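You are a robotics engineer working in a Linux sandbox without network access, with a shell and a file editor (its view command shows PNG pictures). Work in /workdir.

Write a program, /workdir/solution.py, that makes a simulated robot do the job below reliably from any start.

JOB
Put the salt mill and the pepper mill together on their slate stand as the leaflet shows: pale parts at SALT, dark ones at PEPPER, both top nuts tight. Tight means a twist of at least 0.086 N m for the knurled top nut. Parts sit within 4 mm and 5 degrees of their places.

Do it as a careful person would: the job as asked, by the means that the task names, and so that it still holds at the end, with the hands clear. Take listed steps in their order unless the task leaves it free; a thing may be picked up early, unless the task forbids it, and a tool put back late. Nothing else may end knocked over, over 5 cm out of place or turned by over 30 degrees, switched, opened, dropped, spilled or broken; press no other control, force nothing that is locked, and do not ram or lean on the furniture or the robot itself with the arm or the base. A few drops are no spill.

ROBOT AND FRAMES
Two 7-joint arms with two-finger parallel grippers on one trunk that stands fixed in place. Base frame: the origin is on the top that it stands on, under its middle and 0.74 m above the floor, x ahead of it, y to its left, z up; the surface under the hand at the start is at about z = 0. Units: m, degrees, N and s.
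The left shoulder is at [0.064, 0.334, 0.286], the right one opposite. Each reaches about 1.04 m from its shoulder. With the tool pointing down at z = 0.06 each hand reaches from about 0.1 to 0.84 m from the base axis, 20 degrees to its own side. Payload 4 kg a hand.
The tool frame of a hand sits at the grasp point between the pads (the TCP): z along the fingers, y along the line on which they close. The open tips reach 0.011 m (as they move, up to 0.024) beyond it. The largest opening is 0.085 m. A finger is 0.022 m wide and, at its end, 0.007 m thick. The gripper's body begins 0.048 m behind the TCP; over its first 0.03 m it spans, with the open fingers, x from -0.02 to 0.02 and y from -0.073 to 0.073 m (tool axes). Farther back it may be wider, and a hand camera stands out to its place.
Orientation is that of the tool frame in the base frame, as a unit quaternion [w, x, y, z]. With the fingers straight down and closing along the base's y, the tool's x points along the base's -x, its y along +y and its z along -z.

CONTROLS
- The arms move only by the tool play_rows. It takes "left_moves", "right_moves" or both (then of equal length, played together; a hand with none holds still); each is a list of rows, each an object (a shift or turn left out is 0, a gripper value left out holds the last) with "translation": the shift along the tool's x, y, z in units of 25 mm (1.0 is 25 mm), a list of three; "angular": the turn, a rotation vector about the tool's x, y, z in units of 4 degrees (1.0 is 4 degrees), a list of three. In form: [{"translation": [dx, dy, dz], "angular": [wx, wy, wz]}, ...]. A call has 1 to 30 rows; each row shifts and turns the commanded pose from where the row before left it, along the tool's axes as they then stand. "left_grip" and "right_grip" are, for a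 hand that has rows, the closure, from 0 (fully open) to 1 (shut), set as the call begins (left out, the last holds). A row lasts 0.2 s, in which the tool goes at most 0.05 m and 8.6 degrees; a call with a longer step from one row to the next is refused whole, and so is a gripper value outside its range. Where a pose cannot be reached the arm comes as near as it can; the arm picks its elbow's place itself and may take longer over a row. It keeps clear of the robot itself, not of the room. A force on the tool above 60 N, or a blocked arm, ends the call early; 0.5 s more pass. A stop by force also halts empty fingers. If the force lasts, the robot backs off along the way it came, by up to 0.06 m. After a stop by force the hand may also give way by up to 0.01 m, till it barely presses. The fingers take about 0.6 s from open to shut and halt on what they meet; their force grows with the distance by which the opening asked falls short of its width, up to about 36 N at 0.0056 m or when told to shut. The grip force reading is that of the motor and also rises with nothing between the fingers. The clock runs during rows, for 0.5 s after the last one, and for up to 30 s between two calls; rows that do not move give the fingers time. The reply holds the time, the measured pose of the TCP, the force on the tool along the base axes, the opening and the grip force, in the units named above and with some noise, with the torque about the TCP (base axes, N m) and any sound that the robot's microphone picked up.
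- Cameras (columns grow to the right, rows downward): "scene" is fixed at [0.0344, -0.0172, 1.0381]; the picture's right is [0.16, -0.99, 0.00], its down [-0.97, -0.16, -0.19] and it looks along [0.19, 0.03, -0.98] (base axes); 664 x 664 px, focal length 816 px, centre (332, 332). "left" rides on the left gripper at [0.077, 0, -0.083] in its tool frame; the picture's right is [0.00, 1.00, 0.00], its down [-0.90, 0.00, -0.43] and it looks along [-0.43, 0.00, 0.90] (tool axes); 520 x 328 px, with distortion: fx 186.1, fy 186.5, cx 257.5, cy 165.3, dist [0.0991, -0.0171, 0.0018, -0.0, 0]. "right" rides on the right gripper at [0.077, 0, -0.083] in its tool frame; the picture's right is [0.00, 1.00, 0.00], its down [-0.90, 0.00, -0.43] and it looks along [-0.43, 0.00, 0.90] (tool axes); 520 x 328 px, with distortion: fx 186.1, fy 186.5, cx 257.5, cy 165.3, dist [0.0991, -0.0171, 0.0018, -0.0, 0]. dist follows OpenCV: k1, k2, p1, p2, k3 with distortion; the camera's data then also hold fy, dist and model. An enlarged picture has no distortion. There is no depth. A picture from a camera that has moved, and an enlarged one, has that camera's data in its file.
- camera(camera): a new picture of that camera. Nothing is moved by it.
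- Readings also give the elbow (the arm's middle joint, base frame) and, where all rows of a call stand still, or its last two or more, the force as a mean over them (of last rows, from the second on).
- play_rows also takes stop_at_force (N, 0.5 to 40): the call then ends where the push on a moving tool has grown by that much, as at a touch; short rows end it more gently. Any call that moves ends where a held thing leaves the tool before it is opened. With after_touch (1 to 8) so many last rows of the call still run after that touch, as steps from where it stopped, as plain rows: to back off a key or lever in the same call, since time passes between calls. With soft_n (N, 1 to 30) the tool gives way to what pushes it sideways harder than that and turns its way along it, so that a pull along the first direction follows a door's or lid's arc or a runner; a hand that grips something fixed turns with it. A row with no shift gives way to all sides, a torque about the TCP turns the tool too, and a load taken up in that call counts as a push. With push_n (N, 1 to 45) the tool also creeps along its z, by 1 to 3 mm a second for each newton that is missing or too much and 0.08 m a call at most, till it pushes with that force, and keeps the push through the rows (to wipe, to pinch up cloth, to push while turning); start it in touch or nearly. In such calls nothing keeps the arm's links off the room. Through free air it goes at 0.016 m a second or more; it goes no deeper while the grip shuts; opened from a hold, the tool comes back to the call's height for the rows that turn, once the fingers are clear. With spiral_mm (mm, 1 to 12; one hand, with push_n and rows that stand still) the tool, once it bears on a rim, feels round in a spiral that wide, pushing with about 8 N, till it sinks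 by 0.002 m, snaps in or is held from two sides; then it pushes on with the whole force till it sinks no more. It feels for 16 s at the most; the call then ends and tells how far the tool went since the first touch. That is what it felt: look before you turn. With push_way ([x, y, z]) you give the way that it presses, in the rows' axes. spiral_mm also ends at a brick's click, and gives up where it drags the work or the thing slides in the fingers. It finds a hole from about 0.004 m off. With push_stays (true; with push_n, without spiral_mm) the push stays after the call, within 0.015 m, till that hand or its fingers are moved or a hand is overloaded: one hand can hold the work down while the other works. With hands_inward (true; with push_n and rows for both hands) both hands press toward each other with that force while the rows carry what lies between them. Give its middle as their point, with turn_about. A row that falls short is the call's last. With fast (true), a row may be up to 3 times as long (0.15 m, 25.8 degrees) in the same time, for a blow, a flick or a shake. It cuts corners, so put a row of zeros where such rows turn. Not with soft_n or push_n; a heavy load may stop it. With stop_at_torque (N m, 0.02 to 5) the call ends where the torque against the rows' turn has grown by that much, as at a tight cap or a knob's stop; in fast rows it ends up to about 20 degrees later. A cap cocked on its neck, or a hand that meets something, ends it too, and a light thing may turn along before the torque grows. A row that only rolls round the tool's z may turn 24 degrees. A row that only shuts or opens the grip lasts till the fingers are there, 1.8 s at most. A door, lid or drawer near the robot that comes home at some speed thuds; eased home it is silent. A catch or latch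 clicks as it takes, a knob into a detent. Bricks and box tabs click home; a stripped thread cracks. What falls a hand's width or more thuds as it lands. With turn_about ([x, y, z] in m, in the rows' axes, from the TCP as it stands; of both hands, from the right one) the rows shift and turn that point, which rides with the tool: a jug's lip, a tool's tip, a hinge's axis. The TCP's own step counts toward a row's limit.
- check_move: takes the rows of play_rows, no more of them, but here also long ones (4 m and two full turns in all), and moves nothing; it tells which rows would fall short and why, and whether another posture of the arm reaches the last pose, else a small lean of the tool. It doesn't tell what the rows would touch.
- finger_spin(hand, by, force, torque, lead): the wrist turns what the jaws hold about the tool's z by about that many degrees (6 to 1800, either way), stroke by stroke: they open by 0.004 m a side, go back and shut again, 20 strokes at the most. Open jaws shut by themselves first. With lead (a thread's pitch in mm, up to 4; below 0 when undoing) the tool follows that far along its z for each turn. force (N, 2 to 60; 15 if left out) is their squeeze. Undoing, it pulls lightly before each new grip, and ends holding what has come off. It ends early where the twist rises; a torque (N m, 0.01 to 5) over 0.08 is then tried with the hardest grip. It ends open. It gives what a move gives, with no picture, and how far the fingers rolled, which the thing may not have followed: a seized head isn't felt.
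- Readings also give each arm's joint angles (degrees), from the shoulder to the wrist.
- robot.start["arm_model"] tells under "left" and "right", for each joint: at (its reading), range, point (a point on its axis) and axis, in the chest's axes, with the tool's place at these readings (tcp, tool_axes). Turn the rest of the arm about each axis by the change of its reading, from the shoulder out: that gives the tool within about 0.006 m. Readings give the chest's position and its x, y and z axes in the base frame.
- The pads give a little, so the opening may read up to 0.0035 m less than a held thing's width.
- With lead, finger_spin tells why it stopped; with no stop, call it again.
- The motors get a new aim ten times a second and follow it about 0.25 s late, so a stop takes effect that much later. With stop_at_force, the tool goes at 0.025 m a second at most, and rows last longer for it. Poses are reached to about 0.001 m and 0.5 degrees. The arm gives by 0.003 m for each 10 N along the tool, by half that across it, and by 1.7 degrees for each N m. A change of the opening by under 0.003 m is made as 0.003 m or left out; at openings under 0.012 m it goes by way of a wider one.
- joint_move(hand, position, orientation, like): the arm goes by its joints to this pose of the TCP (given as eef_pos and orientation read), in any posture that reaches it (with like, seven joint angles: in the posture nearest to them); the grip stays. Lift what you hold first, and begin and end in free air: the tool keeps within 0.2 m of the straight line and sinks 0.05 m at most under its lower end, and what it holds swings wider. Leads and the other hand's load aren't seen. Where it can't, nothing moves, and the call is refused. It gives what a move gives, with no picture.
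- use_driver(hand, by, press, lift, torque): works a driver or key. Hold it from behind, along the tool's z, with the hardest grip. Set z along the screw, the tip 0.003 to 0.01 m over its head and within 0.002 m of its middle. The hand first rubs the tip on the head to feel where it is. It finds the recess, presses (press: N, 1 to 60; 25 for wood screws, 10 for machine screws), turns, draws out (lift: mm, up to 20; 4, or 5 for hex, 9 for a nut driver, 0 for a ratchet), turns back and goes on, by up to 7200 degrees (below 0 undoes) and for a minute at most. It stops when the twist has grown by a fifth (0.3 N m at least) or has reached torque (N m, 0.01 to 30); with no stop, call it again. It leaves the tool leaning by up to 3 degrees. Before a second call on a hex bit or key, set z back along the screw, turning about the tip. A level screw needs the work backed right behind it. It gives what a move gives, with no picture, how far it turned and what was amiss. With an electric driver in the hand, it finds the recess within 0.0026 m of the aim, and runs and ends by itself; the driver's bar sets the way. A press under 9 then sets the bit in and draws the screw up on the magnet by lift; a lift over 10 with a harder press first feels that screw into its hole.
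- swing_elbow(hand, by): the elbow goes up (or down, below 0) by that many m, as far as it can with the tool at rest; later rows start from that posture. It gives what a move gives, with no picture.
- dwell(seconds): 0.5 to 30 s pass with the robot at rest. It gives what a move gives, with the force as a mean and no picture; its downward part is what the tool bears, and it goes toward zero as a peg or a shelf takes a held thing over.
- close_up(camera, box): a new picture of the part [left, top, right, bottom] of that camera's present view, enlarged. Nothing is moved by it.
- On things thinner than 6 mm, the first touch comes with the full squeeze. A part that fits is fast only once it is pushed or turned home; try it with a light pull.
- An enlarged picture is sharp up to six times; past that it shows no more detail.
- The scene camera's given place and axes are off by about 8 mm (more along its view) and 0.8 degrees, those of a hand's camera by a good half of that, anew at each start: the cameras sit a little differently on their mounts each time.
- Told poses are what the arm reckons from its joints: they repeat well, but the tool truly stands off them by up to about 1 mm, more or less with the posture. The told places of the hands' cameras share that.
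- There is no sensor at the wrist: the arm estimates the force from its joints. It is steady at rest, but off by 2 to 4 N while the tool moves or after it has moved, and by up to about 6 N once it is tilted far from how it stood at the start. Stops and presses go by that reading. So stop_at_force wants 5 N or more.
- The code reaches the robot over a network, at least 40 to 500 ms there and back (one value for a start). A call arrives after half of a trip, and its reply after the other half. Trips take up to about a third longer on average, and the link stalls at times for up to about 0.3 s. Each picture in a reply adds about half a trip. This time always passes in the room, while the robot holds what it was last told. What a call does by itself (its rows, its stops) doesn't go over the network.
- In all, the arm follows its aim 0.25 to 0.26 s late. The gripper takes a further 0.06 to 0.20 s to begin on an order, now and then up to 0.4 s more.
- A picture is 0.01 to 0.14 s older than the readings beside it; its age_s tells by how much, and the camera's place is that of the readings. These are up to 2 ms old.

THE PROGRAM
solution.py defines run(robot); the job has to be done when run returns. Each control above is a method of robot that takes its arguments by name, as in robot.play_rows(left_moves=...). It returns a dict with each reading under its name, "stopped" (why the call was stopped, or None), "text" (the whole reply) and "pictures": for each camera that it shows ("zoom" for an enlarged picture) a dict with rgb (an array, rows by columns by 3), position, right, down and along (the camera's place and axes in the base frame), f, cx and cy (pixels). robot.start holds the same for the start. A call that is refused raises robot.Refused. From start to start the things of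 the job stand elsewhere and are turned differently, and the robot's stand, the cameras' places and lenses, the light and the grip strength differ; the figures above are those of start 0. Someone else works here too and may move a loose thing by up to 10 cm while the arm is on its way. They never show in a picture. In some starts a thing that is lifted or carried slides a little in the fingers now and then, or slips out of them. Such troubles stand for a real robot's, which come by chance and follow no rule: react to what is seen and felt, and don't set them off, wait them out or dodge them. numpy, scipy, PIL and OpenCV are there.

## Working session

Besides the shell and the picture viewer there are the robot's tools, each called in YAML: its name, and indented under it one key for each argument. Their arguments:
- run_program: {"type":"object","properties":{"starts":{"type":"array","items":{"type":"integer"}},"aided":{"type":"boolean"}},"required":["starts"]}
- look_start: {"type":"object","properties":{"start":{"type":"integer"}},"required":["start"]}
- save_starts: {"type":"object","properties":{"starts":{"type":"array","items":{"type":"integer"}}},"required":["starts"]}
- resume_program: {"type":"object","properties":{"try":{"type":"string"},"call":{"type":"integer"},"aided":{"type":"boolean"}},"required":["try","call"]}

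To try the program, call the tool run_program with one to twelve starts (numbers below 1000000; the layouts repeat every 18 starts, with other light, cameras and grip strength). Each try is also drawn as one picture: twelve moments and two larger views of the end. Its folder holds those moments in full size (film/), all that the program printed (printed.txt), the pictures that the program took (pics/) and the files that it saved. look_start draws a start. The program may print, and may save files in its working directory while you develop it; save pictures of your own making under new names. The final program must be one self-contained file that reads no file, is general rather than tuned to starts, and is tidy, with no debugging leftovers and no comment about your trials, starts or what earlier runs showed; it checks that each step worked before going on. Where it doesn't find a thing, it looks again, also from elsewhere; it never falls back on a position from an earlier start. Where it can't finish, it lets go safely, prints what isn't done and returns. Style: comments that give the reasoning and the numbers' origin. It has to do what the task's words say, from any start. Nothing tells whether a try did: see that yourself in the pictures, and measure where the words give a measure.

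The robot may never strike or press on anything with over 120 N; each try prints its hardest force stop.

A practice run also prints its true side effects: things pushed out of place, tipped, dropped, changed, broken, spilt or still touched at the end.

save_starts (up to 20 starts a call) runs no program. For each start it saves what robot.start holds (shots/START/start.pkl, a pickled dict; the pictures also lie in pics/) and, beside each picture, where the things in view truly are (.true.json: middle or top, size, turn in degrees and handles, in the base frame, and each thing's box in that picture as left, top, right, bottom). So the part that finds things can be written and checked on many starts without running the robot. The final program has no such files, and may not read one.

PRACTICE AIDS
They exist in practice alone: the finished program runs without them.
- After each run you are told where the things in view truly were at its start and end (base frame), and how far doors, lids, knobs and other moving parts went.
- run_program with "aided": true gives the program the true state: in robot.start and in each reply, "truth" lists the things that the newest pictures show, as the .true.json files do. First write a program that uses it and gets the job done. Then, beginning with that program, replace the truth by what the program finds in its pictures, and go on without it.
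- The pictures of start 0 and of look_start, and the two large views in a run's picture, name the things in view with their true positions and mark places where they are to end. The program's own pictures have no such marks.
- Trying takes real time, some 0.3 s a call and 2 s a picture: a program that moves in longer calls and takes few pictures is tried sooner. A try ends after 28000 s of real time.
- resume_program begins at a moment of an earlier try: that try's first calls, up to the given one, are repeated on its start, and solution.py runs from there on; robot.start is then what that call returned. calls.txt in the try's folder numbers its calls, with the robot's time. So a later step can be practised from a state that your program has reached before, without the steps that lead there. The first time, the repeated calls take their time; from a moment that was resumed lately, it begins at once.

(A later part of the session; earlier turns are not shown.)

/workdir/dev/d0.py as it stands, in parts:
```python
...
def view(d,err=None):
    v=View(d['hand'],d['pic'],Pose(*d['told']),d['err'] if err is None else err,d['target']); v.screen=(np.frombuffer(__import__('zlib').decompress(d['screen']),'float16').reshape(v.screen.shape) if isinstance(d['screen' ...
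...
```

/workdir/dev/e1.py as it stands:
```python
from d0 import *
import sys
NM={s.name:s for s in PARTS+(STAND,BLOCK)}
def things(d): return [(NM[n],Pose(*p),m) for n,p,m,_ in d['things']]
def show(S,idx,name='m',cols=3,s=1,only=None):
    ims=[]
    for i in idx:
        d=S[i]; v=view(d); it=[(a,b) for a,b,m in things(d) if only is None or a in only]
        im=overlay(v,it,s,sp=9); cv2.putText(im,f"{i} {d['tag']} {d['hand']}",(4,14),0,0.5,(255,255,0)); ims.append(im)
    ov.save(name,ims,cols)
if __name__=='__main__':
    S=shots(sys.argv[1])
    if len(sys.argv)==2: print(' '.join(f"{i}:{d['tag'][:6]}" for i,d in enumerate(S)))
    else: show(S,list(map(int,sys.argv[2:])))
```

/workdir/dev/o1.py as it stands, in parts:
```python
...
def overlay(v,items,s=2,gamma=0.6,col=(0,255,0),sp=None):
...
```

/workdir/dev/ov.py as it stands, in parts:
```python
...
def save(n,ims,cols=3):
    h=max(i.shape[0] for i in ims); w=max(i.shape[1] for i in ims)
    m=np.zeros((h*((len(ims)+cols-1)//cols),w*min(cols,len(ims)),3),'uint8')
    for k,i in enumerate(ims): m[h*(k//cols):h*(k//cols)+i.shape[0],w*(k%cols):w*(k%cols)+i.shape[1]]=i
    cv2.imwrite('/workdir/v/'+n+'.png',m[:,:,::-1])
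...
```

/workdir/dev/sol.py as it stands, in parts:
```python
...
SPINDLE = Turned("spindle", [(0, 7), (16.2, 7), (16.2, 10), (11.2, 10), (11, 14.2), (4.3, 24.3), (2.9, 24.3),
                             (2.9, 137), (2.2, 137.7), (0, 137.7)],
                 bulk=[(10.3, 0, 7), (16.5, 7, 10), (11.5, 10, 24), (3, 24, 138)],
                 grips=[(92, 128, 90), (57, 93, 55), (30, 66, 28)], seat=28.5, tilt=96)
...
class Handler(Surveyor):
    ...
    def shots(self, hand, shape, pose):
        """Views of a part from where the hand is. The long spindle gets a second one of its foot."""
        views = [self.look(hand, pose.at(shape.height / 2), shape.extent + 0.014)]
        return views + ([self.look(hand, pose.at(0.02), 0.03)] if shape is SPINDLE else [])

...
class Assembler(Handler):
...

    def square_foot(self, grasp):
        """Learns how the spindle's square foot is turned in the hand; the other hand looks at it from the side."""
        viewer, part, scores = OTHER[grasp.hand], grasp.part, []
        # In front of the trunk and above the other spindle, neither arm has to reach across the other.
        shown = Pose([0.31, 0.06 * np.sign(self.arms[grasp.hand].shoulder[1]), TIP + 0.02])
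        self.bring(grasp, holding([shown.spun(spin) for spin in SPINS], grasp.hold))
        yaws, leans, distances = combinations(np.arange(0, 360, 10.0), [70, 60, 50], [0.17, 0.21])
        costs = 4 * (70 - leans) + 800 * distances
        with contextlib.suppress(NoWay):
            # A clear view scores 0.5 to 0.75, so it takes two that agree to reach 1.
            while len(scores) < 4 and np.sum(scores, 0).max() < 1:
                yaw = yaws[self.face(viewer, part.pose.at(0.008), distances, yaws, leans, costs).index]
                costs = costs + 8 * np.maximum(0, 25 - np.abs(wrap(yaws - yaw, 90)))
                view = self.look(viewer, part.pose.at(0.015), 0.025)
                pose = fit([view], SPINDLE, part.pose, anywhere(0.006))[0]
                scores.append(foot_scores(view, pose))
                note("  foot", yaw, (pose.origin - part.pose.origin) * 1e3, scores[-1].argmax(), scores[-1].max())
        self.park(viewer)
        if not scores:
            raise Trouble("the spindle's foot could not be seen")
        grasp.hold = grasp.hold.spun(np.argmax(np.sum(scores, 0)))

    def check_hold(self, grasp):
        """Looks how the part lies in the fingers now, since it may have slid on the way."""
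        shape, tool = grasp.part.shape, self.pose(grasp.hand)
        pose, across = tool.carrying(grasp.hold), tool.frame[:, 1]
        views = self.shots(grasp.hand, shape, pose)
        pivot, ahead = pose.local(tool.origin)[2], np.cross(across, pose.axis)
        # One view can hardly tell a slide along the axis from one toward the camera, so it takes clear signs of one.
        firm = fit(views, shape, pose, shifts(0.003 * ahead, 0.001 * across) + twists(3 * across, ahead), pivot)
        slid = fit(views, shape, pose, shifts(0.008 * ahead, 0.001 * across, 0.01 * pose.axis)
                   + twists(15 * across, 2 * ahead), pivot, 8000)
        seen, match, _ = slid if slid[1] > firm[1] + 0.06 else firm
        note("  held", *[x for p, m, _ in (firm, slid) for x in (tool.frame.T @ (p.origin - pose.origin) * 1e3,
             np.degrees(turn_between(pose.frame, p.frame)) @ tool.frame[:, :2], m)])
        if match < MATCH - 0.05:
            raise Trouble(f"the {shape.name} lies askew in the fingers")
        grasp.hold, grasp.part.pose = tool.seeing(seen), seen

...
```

run_program:
  starts: [111,112,113,114,115,116]

```text
start 111: the program ran to its end; ended at 1677 s after 582 calls; force stops 0; side effects: none; picture: runs/033_start111/film.png
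truly, at the start (base frame, m): mill spindle middle [0.451, -0.121, 0.069], turned 25.0 degrees; salt grinding ring middle [0.116, 0.0, 0.007], turned -150.0 degrees; salt mill barrel middle [0.403, 0.269, 0.046], turned -106.0 degrees; drive plate middle [0.267, 0.189, 0.006], turned -168.0 degrees; salt mill head middle [0.305, -0.242, 0.02], turned 89.0 degrees; mill spindle middle [0.103, -0.174, 0.069], turned 76.0 degrees; pepper grinding ring middle [0.172, 0.201, 0.007], turned -26.0 degrees; pepper mill barrel middle [0.337, -0.163, 0.046], turned -81.0 degrees; drive plate middle [0.247, -0.166, 0.006], turned 60.0 degrees; pepper mill head middle [0.196, 0.322, 0.02], turned -163.0 degrees; knurled top nut middle [0.415, 0.17, 0.009], turned 105.0 degrees; knurled top nut middle [0.362, -0.091, 0.009], turned 74.0 degrees; spindle block middle [0.373, 0.01, 0.009], turned -90.0 degrees; slate mill stand middle [0.248, 0.01, 0.018], turned -90.0 degrees; leaflet middle [0.597, 0.069, 0.133], turned -87.0 degrees
truly, at the end (base frame, m): salt mill barrel middle [0.256, 0.066, 0.072], turned -110.0 degrees; drive plate middle [0.256, 0.065, 0.12], turned -172.0 degrees; salt mill head middle [0.256, 0.066, 0.138], turned 86.0 degrees; pepper mill barrel middle [0.257, -0.045, 0.072], turned -91.0 degrees; pepper mill head middle [0.256, -0.044, 0.138], turned 58.0 degrees; knurled top nut middle [0.256, 0.065, 0.166], turned 77.0 degrees; knurled top nut middle [0.256, -0.045, 0.166], turned 45.0 degrees; star face plate middle [0.348, -0.447, 0.01], turned -54.0 degrees
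salt mill, head: stopped in row 6 (right hand): the held thing left the tool; the commanded pose is now the measured one; looking again
undone [] clock 1676.7 cpu 107.188174083 rss 432

start 112: the program ran to its end; ended at 1554 s after 589 calls; force stops 0; side effects: none; picture: runs/033_start112/film.png
truly, at the start (base frame, m): mill spindle middle [0.174, 0.321, 0.069], turned 168.0 degrees; salt grinding ring middle [0.164, -0.206, 0.007], turned -122.0 degrees; salt mill barrel middle [0.353, 0.322, 0.046], turned -135.0 degrees; drive plate middle [0.28, 0.175, 0.006], turned -112.0 degrees; salt mill head middle [0.455, 0.0, 0.02], turned 25.0 degrees; mill spindle middle [0.348, -0.108, 0.069], turned -27.0 degrees; pepper grinding ring middle [0.132, 0.114, 0.007], turned 154.0 degrees; pepper mill barrel middle [0.085, -0.189, 0.046], turned 20.0 degrees; drive plate middle [0.095, 0.012, 0.006], turned 92.0 degrees; pepper mill head middle [0.429, 0.172, 0.02], turned -23.0 degrees; knurled top nut middle [0.221, 0.148, 0.009], turned 73.0 degrees; knurled top nut middle [0.142, -0.012, 0.009], turned -14.0 degrees; spindle block middle [0.373, 0.01, 0.009], turned -90.0 degrees; slate mill stand middle [0.248, 0.01, 0.018], turned -90.0 degrees; leaflet middle [0.618, 0.023, 0.133], turned -87.0 degrees
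truly, at the end (base frame, m): salt mill barrel middle [0.257, 0.066, 0.072], turned -139.0 degrees; drive plate middle [0.257, 0.066, 0.12], turned -120.0 degrees; salt mill head middle [0.257, 0.065, 0.138], turned 21.0 degrees; pepper mill barrel middle [0.257, -0.045, 0.072], turned 93.0 degrees; pepper mill head middle [0.255, -0.045, 0.138], turned -90.0 degrees; knurled top nut middle [0.256, 0.065, 0.166], turned 43.0 degrees; knurled top nut middle [0.256, -0.045, 0.166], turned -51.0 degrees; star face plate middle [0.348, -0.447, 0.01], turned -54.0 degrees
pepper mill, drive plate: the drive plate is not in the fingers; looking again
undone [] clock 1554.1 cpu 106.082418331 rss 394

start 113: the program ran to its end; ended at 1500 s after 556 calls; force stops 0; side effects: none; picture: runs/033_start113/film.png
truly, at the start (base frame, m): mill spindle middle [0.237, 0.104, 0.069], turned -66.0 degrees; salt grinding ring middle [0.293, -0.156, 0.007], turned -72.0 degrees; salt mill barrel middle [0.386, -0.171, 0.046], turned -136.0 degrees; drive plate middle [0.107, -0.009, 0.006], turned -119.0 degrees; salt mill head middle [0.186, -0.197, 0.02], turned -10.0 degrees; mill spindle middle [0.398, 0.11, 0.069], turned -92.0 degrees; pepper grinding ring middle [0.129, 0.201, 0.007], turned -103.0 degrees; pepper mill barrel middle [0.062, -0.195, 0.046], turned 118.0 degrees; drive plate middle [0.076, -0.091, 0.006], turned 32.0 degrees; pepper mill head middle [0.217, 0.205, 0.02], turned 37.0 degrees; knurled top nut middle [0.406, 0.015, 0.009], turned -134.0 degrees; knurled top nut middle [0.275, -0.239, 0.009], turned 13.0 degrees; spindle block middle [0.323, -0.04, 0.009], turned -90.0 degrees; leaflet middle [0.569, -0.064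, 0.133], turned -89.0 degrees; slate mill stand middle [0.198, -0.04, 0.018], turned -90.0 degrees
truly, at the end (base frame, m): mill spindle middle [0.206, -0.095, 0.098], turned -94.0 degrees; salt mill barrel middle [0.207, 0.016, 0.072], turned -137.0 degrees; salt mill head middle [0.207, 0.015, 0.138], turned -13.0 degrees; mill spindle middle [0.206, 0.015, 0.098], turned -92.0 degrees; pepper grinding ring middle [0.206, -0.096, 0.046], turned -103.0 degrees; pepper mill barrel middle [0.206, -0.096, 0.072], turned 102.0 degrees; pepper mill head middle [0.206, -0.095, 0.138], turned 33.0 degrees; knurled top nut middle [0.206, 0.015, 0.166], turned -165.0 degrees; knurled top nut middle [0.206, -0.095, 0.166], turned -10.0 degrees; star face plate middle [0.298, -0.497, 0.01], turned -54.0 degrees
undone [] clock 1500.2 cpu 85.597557437 rss 366

start 114: the program ran to its end; ended at 1841 s after 807 calls; force stops 0; side effects: none; picture: runs/033_start114/film.png
truly, at the start (base frame, m): mill spindle middle [0.42, 0.14, 0.069], turned 24.0 degrees; salt grinding ring middle [0.042, -0.163, 0.007], turned -36.0 degrees; salt mill barrel middle [0.228, 0.299, 0.046], turned -116.0 degrees; drive plate middle [0.466, 0.008, 0.006], turned -3.0 degrees; salt mill head middle [0.12, -0.102, 0.02], turned 9.0 degrees; mill spindle middle [0.071, 0.087, 0.069], turned 116.0 degrees; pepper grinding ring middle [0.108, 0.019, 0.007], turned -67.0 degrees; pepper mill barrel middle [0.411, -0.199, 0.046], turned -74.0 degrees; drive plate middle [0.224, -0.198, 0.006], turned 68.0 degrees; pepper mill head middle [0.398, 0.269, 0.02], turned -40.0 degrees; knurled top nut middle [0.328, 0.299, 0.009], turned 33.0 degrees; knurled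 top nut middle [0.32, -0.123, 0.009], turned -7.0 degrees; spindle block middle [0.373, 0.01, 0.009], turned -90.0 degrees; slate mill stand middle [0.248, 0.01, 0.018], turned -90.0 degrees; leaflet middle [0.618, 0.008, 0.133], turned -87.0 degrees
truly, at the end (base frame, m): mill spindle middle [0.256, 0.065, 0.098], turned -3.0 degrees; salt mill barrel middle [0.254, 0.065, 0.072], turned -139.0 degrees; drive plate middle [0.255, 0.065, 0.12], turned -14.0 degrees; salt mill head middle [0.255, 0.065, 0.138], turned 4.0 degrees; pepper mill barrel middle [0.256, -0.044, 0.072], turned -74.0 degrees; pepper mill head middle [0.257, -0.044, 0.138], turned -41.0 degrees; knurled top nut middle [0.256, 0.065, 0.166], turned -39.0 degrees; knurled top nut middle [0.256, -0.045, 0.166], turned -36.0 degrees; star face plate middle [0.348, -0.448, 0.01], turned -54.0 degrees
pepper mill, spindle: the arm fell short; looking again
salt mill, top nut: stopped in row 10 (left hand): the held thing left the tool; the commanded pose is now the measured one; looking again
undone [] clock 1840.6 cpu 151.796050881 rss 404

start 115: the program ran to its end; ended at 1431 s after 573 calls; force stops 0; side effects: none; picture: runs/033_start115/film.png
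truly, at the start (base frame, m): mill spindle middle [0.203, -0.218, 0.069], turned 10.0 degrees; salt grinding ring middle [0.344, -0.156, 0.007], turned 31.0 degrees; salt mill barrel middle [0.258, 0.115, 0.046], turned -151.0 degrees; drive plate middle [0.433, 0.283, 0.006], turned -108.0 degrees; salt mill head middle [0.309, -0.25, 0.02], turned 81.0 degrees; mill spindle middle [0.115, -0.227, 0.069], turned 66.0 degrees; pepper grinding ring middle [0.353, 0.139, 0.007], turned -109.0 degrees; pepper mill barrel middle [0.436, -0.178, 0.046], turned 74.0 degrees; drive plate middle [0.129, -0.06, 0.006], turned 0.0 degrees; pepper mill head middle [0.193, 0.214, 0.02], turned -143.0 degrees; knurled top nut middle [0.36, 0.085, 0.009], turned 25.0 degrees; knurled top nut middle [0.41, -0.24, 0.009], turned 177.0 degrees; spindle block middle [0.373, -0.04, 0.009], turned -90.0 degrees; leaflet middle [0.615, 0.005, 0.133], turned -87.0 degrees; slate mill stand middle [0.248, -0.04, 0.018], turned -90.0 degrees
truly, at the end (base frame, m): salt mill barrel middle [0.256, 0.016, 0.072], turned -155.0 degrees; drive plate middle [0.256, 0.015, 0.12], turned -112.0 degrees; salt mill head middle [0.257, 0.015, 0.138], turned 85.0 degrees; pepper grinding ring middle [0.257, -0.095, 0.046], turned -141.0 degrees; pepper mill barrel middle [0.257, -0.094, 0.072], turned 72.0 degrees; pepper mill head middle [0.257, -0.094, 0.138], turned -117.0 degrees; knurled top nut middle [0.256, 0.015, 0.166], turned -5.0 degrees; knurled top nut middle [0.256, -0.095, 0.166], turned 134.0 degrees; star face plate middle [0.348, -0.497, 0.01], turned -54.0 degrees
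pepper mill, top nut: stopped in row 5 (right hand): the held thing left the tool; the commanded pose is now the measured one; looking again
undone [] clock 1430.5 cpu 107.990251096 rss 401

start 116: the program ran to its end; ended at 1960 s after 750 calls; force stops 0; side effects: none; picture: runs/033_start116/film.png
truly, at the start (base frame, m): mill spindle middle [0.443, -0.223, 0.069], turned -119.0 degrees; salt grinding ring middle [0.253, -0.138, 0.007], turned 88.0 degrees; salt mill barrel middle [0.46, -0.084, 0.046], turned 117.0 degrees; drive plate middle [0.25, 0.248, 0.006], turned -7.0 degrees; salt mill head middle [0.305, -0.228, 0.02], turned -92.0 degrees; mill spindle middle [0.119, 0.161, 0.069], turned -1.0 degrees; pepper grinding ring middle [0.087, -0.049, 0.007], turned -145.0 degrees; pepper mill barrel middle [0.108, 0.038, 0.046], turned -77.0 degrees; drive plate middle [0.322, -0.154, 0.006], turned -77.0 degrees; pepper mill head middle [0.457, 0.276, 0.02], turned -52.0 degrees; knurled top nut middle [0.334, 0.142, 0.009], turned -169.0 degrees; knurled top nut middle [0.142, -0.099, 0.009], turned 147.0 degrees; spindle block middle [0.373, 0.01, 0.009], turned -90.0 degrees; slate mill stand middle [0.248, 0.01, 0.018], turned -90.0 degrees; leaflet middle [0.612, 0.001, 0.133], turned -90.0 degrees
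truly, at the end (base frame, m): salt mill barrel middle [0.257, 0.064, 0.072], turned 115.0 degrees; salt mill head middle [0.257, 0.065, 0.138], turned -97.0 degrees; pepper mill barrel middle [0.255, -0.046, 0.072], turned -81.0 degrees; pepper mill head middle [0.255, -0.045, 0.138], turned -96.0 degrees; knurled top nut middle [0.256, 0.065, 0.166], turned 154.0 degrees; knurled top nut middle [0.256, -0.045, 0.166], turned 111.0 degrees; star face plate middle [0.348, -0.448, 0.01], turned -54.0 degrees
pepper mill, spindle: the spindle lies askew in the fingers; looking again
pepper mill, spindle: there is no free way; looking again
undone [] clock 1959.6 cpu 181.43685731 rss 427
```

```bash
cd /workdir/runs; grep -n -B12 -A6 "fell short" 033_start114/notes.txt | cut -c1-220; echo; grep -n -A45 "askew" 033_start116/notes.txt | grep -v "still\|found" | cut -c1-200; grep -n -B8 "askew" 033_start116/notes.txt | cut -c1-200
```

```text
31-inspect spindle [0.69, -0.36, 0.5] 0.81 1.0 [(0, 0.83), (0, 0.81), (0, 0.81), (5, 0.6), (17, 0.35)]
32-  home? [0.27, -0.41, 1.0] 0.0
33-DONE spindle salt 315.2
34-grasp spindle left 0 None False 118.14
35-pick spindle left [-0.32, 0.83, 0.0] 0.88 1.0
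36-  grip 6.0 5.8 [-0.12, 0.21, -0.14]
37-  foot 310.0 [1.86, -0.48, -4.29] 52 0.19
38-  foot 280.0 [0.22, 0.08, 0.0] 65 0.03
39-  foot 270.0 [0.06, 1.66, -1.77] 51 0.03
40-  foot 330.0 [-1.66, 2.35, 0.76] 18 0.16
41-  held [7.8, -0.74, -0.16] [0.64, 3.05] 0.35 [17.09, -0.74, -2.64] [0.64, 9.33] 0.59
42-  socket [-0.01, -0.17, 0.0] 0.99
43:TROUBLE 360.4 the arm fell short
44-still stand 0.88 0.82
45-still leaflet 0.64 0.97
46-still block 0.96 1.0
47-still barrel 0.89 1.0
48-still barrel 0.74 1.0
49-still head 0.91 1.0

42:TROUBLE 405.3 the spindle lies askew in the fingers
56-likely spindle [135.34, 219.74, 18.98] 84.91 0.52
57-inspect spindle [-1.78, -1.45, 0.73] 0.5 1.0 [(96, 0.71), (96, 0.71), (89, 0.52), (88, 0.5), (83, 0.4)]
58-grasp spindle left -115 96 False 58.88
59-pick spindle left [0.1, 0.71, 0.0] 0.78 1.0
61-  grip 6.1 5.8 [-0.67, 0.51, -0.09]
62-inspect spindle [0.51, -0.21, -0.35] 0.7 1.0 [(96, 0.72), (96, 0.7), (87, 0.49), (96, 0.42), (83, 0.41)]
63-grasp spindle right -85 None False 47.91
64-TROUBLE 643.5 there is no free way
79-grasp spindle right -95 96 False 48.22
80-pick spindle right [0.24, -0.38, 0.0] 0.76 1.0
82-  grip 5.7 5.8 [-0.41, 0.09, -0.05]
83-inspect spindle [-0.36, -1.21, -0.35] 0.68 1.0 [(96, 0.7), (95, 0.68), (96, 0.68), (86, 0.43), (85, 0.38)]
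84-grasp spindle left 30 None False 81.7
85-pick spindle left [0.6, 0.43, 0.0] 0.82 0.92
87-  grip 5.7 5.8 [0.59, 0.71, 0.3]
34-still barrel 0.92 1.0
35-still head 0.99 0.44
36-  grip 6.1 5.8 [0.17, -0.27, -0.04]
37-  foot 80.0 [5.69, -5.05, 6.91] 5 0.48
38-  foot 50.0 [4.19, -0.76, 3.0] 56 0.32
39-  foot 30.0 [3.47, -2.56, 4.27] 36 0.44
40-  foot 60.0 [-5.73, 0.65, 7.4] 47 0.25
41-  held [-7.41, 0.77, -0.13] [0.1, -2.86] 0.18 [-17.04, 4.23, 10.14] [-2.2, -6.54] 0.31
42:TROUBLE 405.3 the spindle lies askew in the fingers
```

```bash
cd /workdir/runs; for r in 033_*; do echo $r $(grep -c "  down" $r/notes.txt) downs; grep "spin " $r/notes.txt | grep -v None | cut -c1-150 | tail -4; grep "home?" $r/notes.txt | awk '{printf "%s ", $0}' | sed 's/home?//g; s/  */ /g' | cut -c1-420; echo; done
```

```text
033_start111 13 downs
  spin the twist at the wrist rose to the torque asked for 328.0 [-1.33, 1.88, -4.5] 1.68
  spin the twist at the wrist rose to the torque asked for 11.0 [-0.13, 0.28, -5.0] 1.18
  spin the twist at the wrist rose to the torque asked for 502.0 [-1.02, 0.32, -5.2] 1.08
  spin the twist at the wrist rose to the torque asked for 12.0 [-0.12, 0.62, -5.2] 1.08
 [-0.1, 0.06, 0.21] 0.0 [0.05, -0.02, 0.48] 0.0 [0.14, -1.1, 1.13] 0.0 [0.52, -1.06, 1.17] 0.0 [1.62, 0.74, -0.35] 0.0 [0.33, -0.3, -0.12] 0.0 [0.69, 0.44, 0.35] 0.0 [0.49, -0.49, -0.2] 0.0 [0.89, 0.13, 0.66] 0.0 [-0.65, 0.26, 0.65] 0.0 [0.23, -0.01, -0.91] 0.0 [-0.32, -0.17, -0.74] 0.0 

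033_start112 15 downs
  spin the twist at the wrist rose to the torque asked for 380.0 [-0.19, 0.33, -5.2] 1.08
  spin the twist at the wrist rose to the torque asked for 11.0 [-0.59, 0.43, -5.3] 0.98
  spin the twist at the wrist rose to the torque asked for 406.0 [-0.59, -1.3, -5.1] 0.98
  spin the twist at the wrist rose to the torque asked for 2.0 [0.01, -0.2, -5.2] 0.88
 [0.31, -0.44, 0.91] 0.0 [-0.56, -0.06, 0.62] 0.0 [0.61, 0.35, 1.19] 0.0 [1.43, -0.12, 1.68] 0.0 [0.82, 1.34, 0.51] 0.0 [-1.56, 1.26, -0.12] 0.0 [0.88, 0.57, 0.88] 0.0 [-0.41, 0.63, 1.18] 0.0 [0.83, 0.12, 0.74] 0.0 [-0.5, 1.02, 0.75] 0.0 [0.33, 0.03, -0.15] 0.0 [-0.12, 0.4, -0.52] 0.0 

033_start113 19 downs
  spin the twist at the wrist rose to the torque asked for 425.0 [1.73, 1.4, -7.4] -1.52
  spin the twist at the wrist rose to the torque asked for 12.0 [0.03, 0.0, -5.5] 0.38
  spin the twist at the wrist rose to the torque asked for 382.0 [0.9, 0.4, -6.9] -1.12
  spin the twist at the wrist rose to the torque asked for 12.0 [-0.3, 0.0, -6.1] -0.32
 [0.31, -0.3, 0.96] 0.0 [-0.17, -0.31, 0.97] 0.0 [1.17, 0.59, 1.74] 0.0 [0.72, -1.03, 1.96] 0.0 [1.6, 1.13, 0.56] 0.0 [0.14, -0.33, 0.4] 0.0 [0.92, 0.74, 0.96] 0.0 [0.58, -0.26, 0.85] 0.0 [-0.31, 0.11, 1.42] 0.0 [-0.81, 1.03, 0.75] 0.0 [-0.09, -0.26, -0.4] 0.0 [-0.26, 0.22, -0.23] 0.0 

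033_start114 16 downs
  spin the twist at the wrist rose to the torque asked for 643.0 [0.77, 0.98, -4.4] -0.32
  spin the twist at the wrist rose to the torque asked for 8.0 [-0.53, -0.12, -4.3] -0.22
  spin the twist at the wrist rose to the torque asked for 471.0 [-0.29, -1.34, -6.2] -0.12
  spin the twist at the wrist rose to the torque asked for 8.0 [-0.09, -0.14, -6.3] -0.22
 [0.27, -0.41, 1.0] 0.0 [0.68, -0.02, 0.39] 0.0 [0.73, 0.37, 1.25] 0.0 [0.36, 0.3, 1.3] 0.0 [-0.94, -0.59, 0.34] 0.0 [0.86, 1.38, -0.08] 0.0 [-0.25, -0.88, 0.31] 0.0 [0.59, 0.72, 0.56] 0.0 [-0.22, -1.19, 0.85] 0.0 [0.72, -0.64, 0.95] 0.0 [-0.38, -0.06, -0.54] 0.0 [0.11, 0.2, -0.65] 0.0 

033_start115 12 downs
  spin the twist at the wrist rose to the torque asked for 446.0 [-0.47, -0.06, -6.3] 0.18
  spin the twist at the wrist rose to the torque asked for 2.0 [0.53, -0.16, -6.6] -0.12
  spin the twist at the wrist rose to the torque asked for 393.0 [-1.35, -0.71, -7.3] -1.92
  spin the twist at the wrist rose to the torque asked for 2.0 [-0.75, -0.01, -5.7] -0.32
 [0.41, 0.2, 0.6] 0.0 [0.08, 0.2, 0.83] 0.0 [0.87, -1.41, 1.33] 0.0 [0.91, -0.91, 1.52] 0.0 [-0.41, 0.09, 0.04] 0.0 [0.86, 1.06, 0.13] 0.0 [-0.15, 0.09, 0.43] 0.0 [0.45, 0.92, 0.4] 0.0 [0.85, -0.29, 1.14] 0.0 [0.95, 0.53, 0.67] 0.0 [-0.02, 0.04, -0.33] 0.0 [0.33, 0.01, -0.41] 0.0 

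033_start116 14 downs
  spin the twist at the wrist rose to the torque asked for 214.0 [0.98, 1.11, -3.6] 2.08
  spin the twist at the wrist rose to the torque asked for 11.0 [0.18, 0.51, -3.8] 1.88
  spin the twist at the wrist rose to the torque asked for 450.0 [-0.56, -0.03, -1.71] 3.38
  spin the twist at the wrist rose to the torque asked for 20.0 [0.34, -0.43, -2.31] 2.78
 [-0.62, -0.28, 0.78] 0.0 [0.13, 0.66, 1.27] 0.0 [0.88, 1.04, 1.36] 0.0 [0.74, 0.28, 0.87] 0.0 [1.41, -0.44, -0.05] 0.0 [-1.27, -1.12, -0.2] 0.0 [0.53, 0.14, 0.48] 0.0 [-0.55, -0.54, 0.31] 0.0 [0.73, 1.26, 0.73] 0.0 [0.16, -0.21, 0.46] 0.0 [-0.21, -0.54, -0.25] 0.0 [0.07, 0.07, -0.56] 0.0 
```

View /workdir/runs/033_start114/film.png

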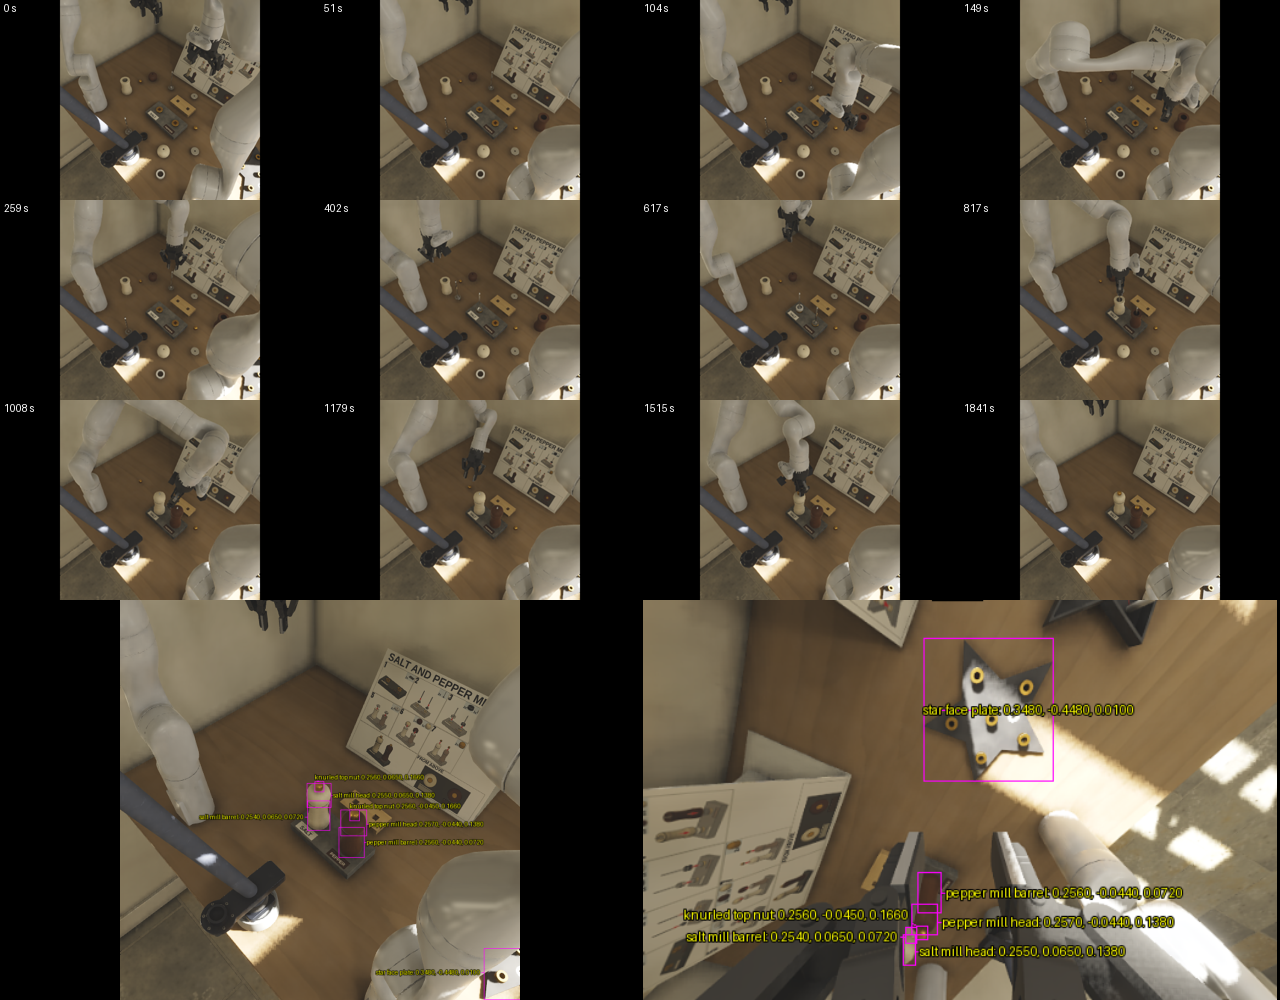

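```bash
cd /workdir/dev; export OMP_NUM_THREADS=1; python3 - <<'EOF'
from e1 import *
ims=[]
for run,t0,t1 in (('033_start114',325,362),('033_start116',370,406)):
    S=shots(run)
    idx=[i for i,d in enumerate(S) if t0<d['clock']<t1]
    print([(i,S[i]['tag'],round(S[i]['clock'])) for i in idx])
    sel=[i for i in idx if S[i]['tag']=='square_foot'][:1]+[i for i in idx if S[i]['tag']=='check_hold']
    for i in sel:
        d=S[i]; v=view(d); im=overlay(v,[(a,b) for a,b,m in things(d) if a is SPINDLE],1,sp=9); cv2.putText(im,f"{run[-3:]} {i} {d['tag']}",(4,14),0,0.5,(255,255,0)); ims.append(im)
ov.save('m',ims,3)
EOF
awk '{print}' ../runs/033_start114/calls.txt | grep -n "" | sed -n '1,3p' | cut -c1-200;  grep -E " (35[0-9]|36[0-9])\.[0-9] " ../runs/033_start114/calls.txt | cut -c1-200
```

```text
[(52, 'square_foot', 337), (53, 'square_foot', 341), (54, 'square_foot', 343), (55, 'square_foot', 350), (56, 'check_hold', 357), (57, 'check_hold', 357), (58, 'sight', 357)]
[(50, 'square_foot', 376), (51, 'square_foot', 379), (52, 'square_foot', 394), (53, 'square_foot', 397), (54, 'check_hold', 405), (55, 'check_hold', 405)]
1:1 1.3 s play_rows
2:2 2.3 s play_rows
3:3 4.4 s joint_move
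190 350.0 s close_up
191 352.1 s joint_move
192 354.0 s joint_move
193 357.4 s play_rows
194 357.5 s close_up
195 357.6 s close_up
196 358.0 s close_up
197 359.1 s play_rows
198 360.4 s play_rows
199 361.4 s play_rows
200 367.5 s play_rows
201 369.6 s play_rows
```

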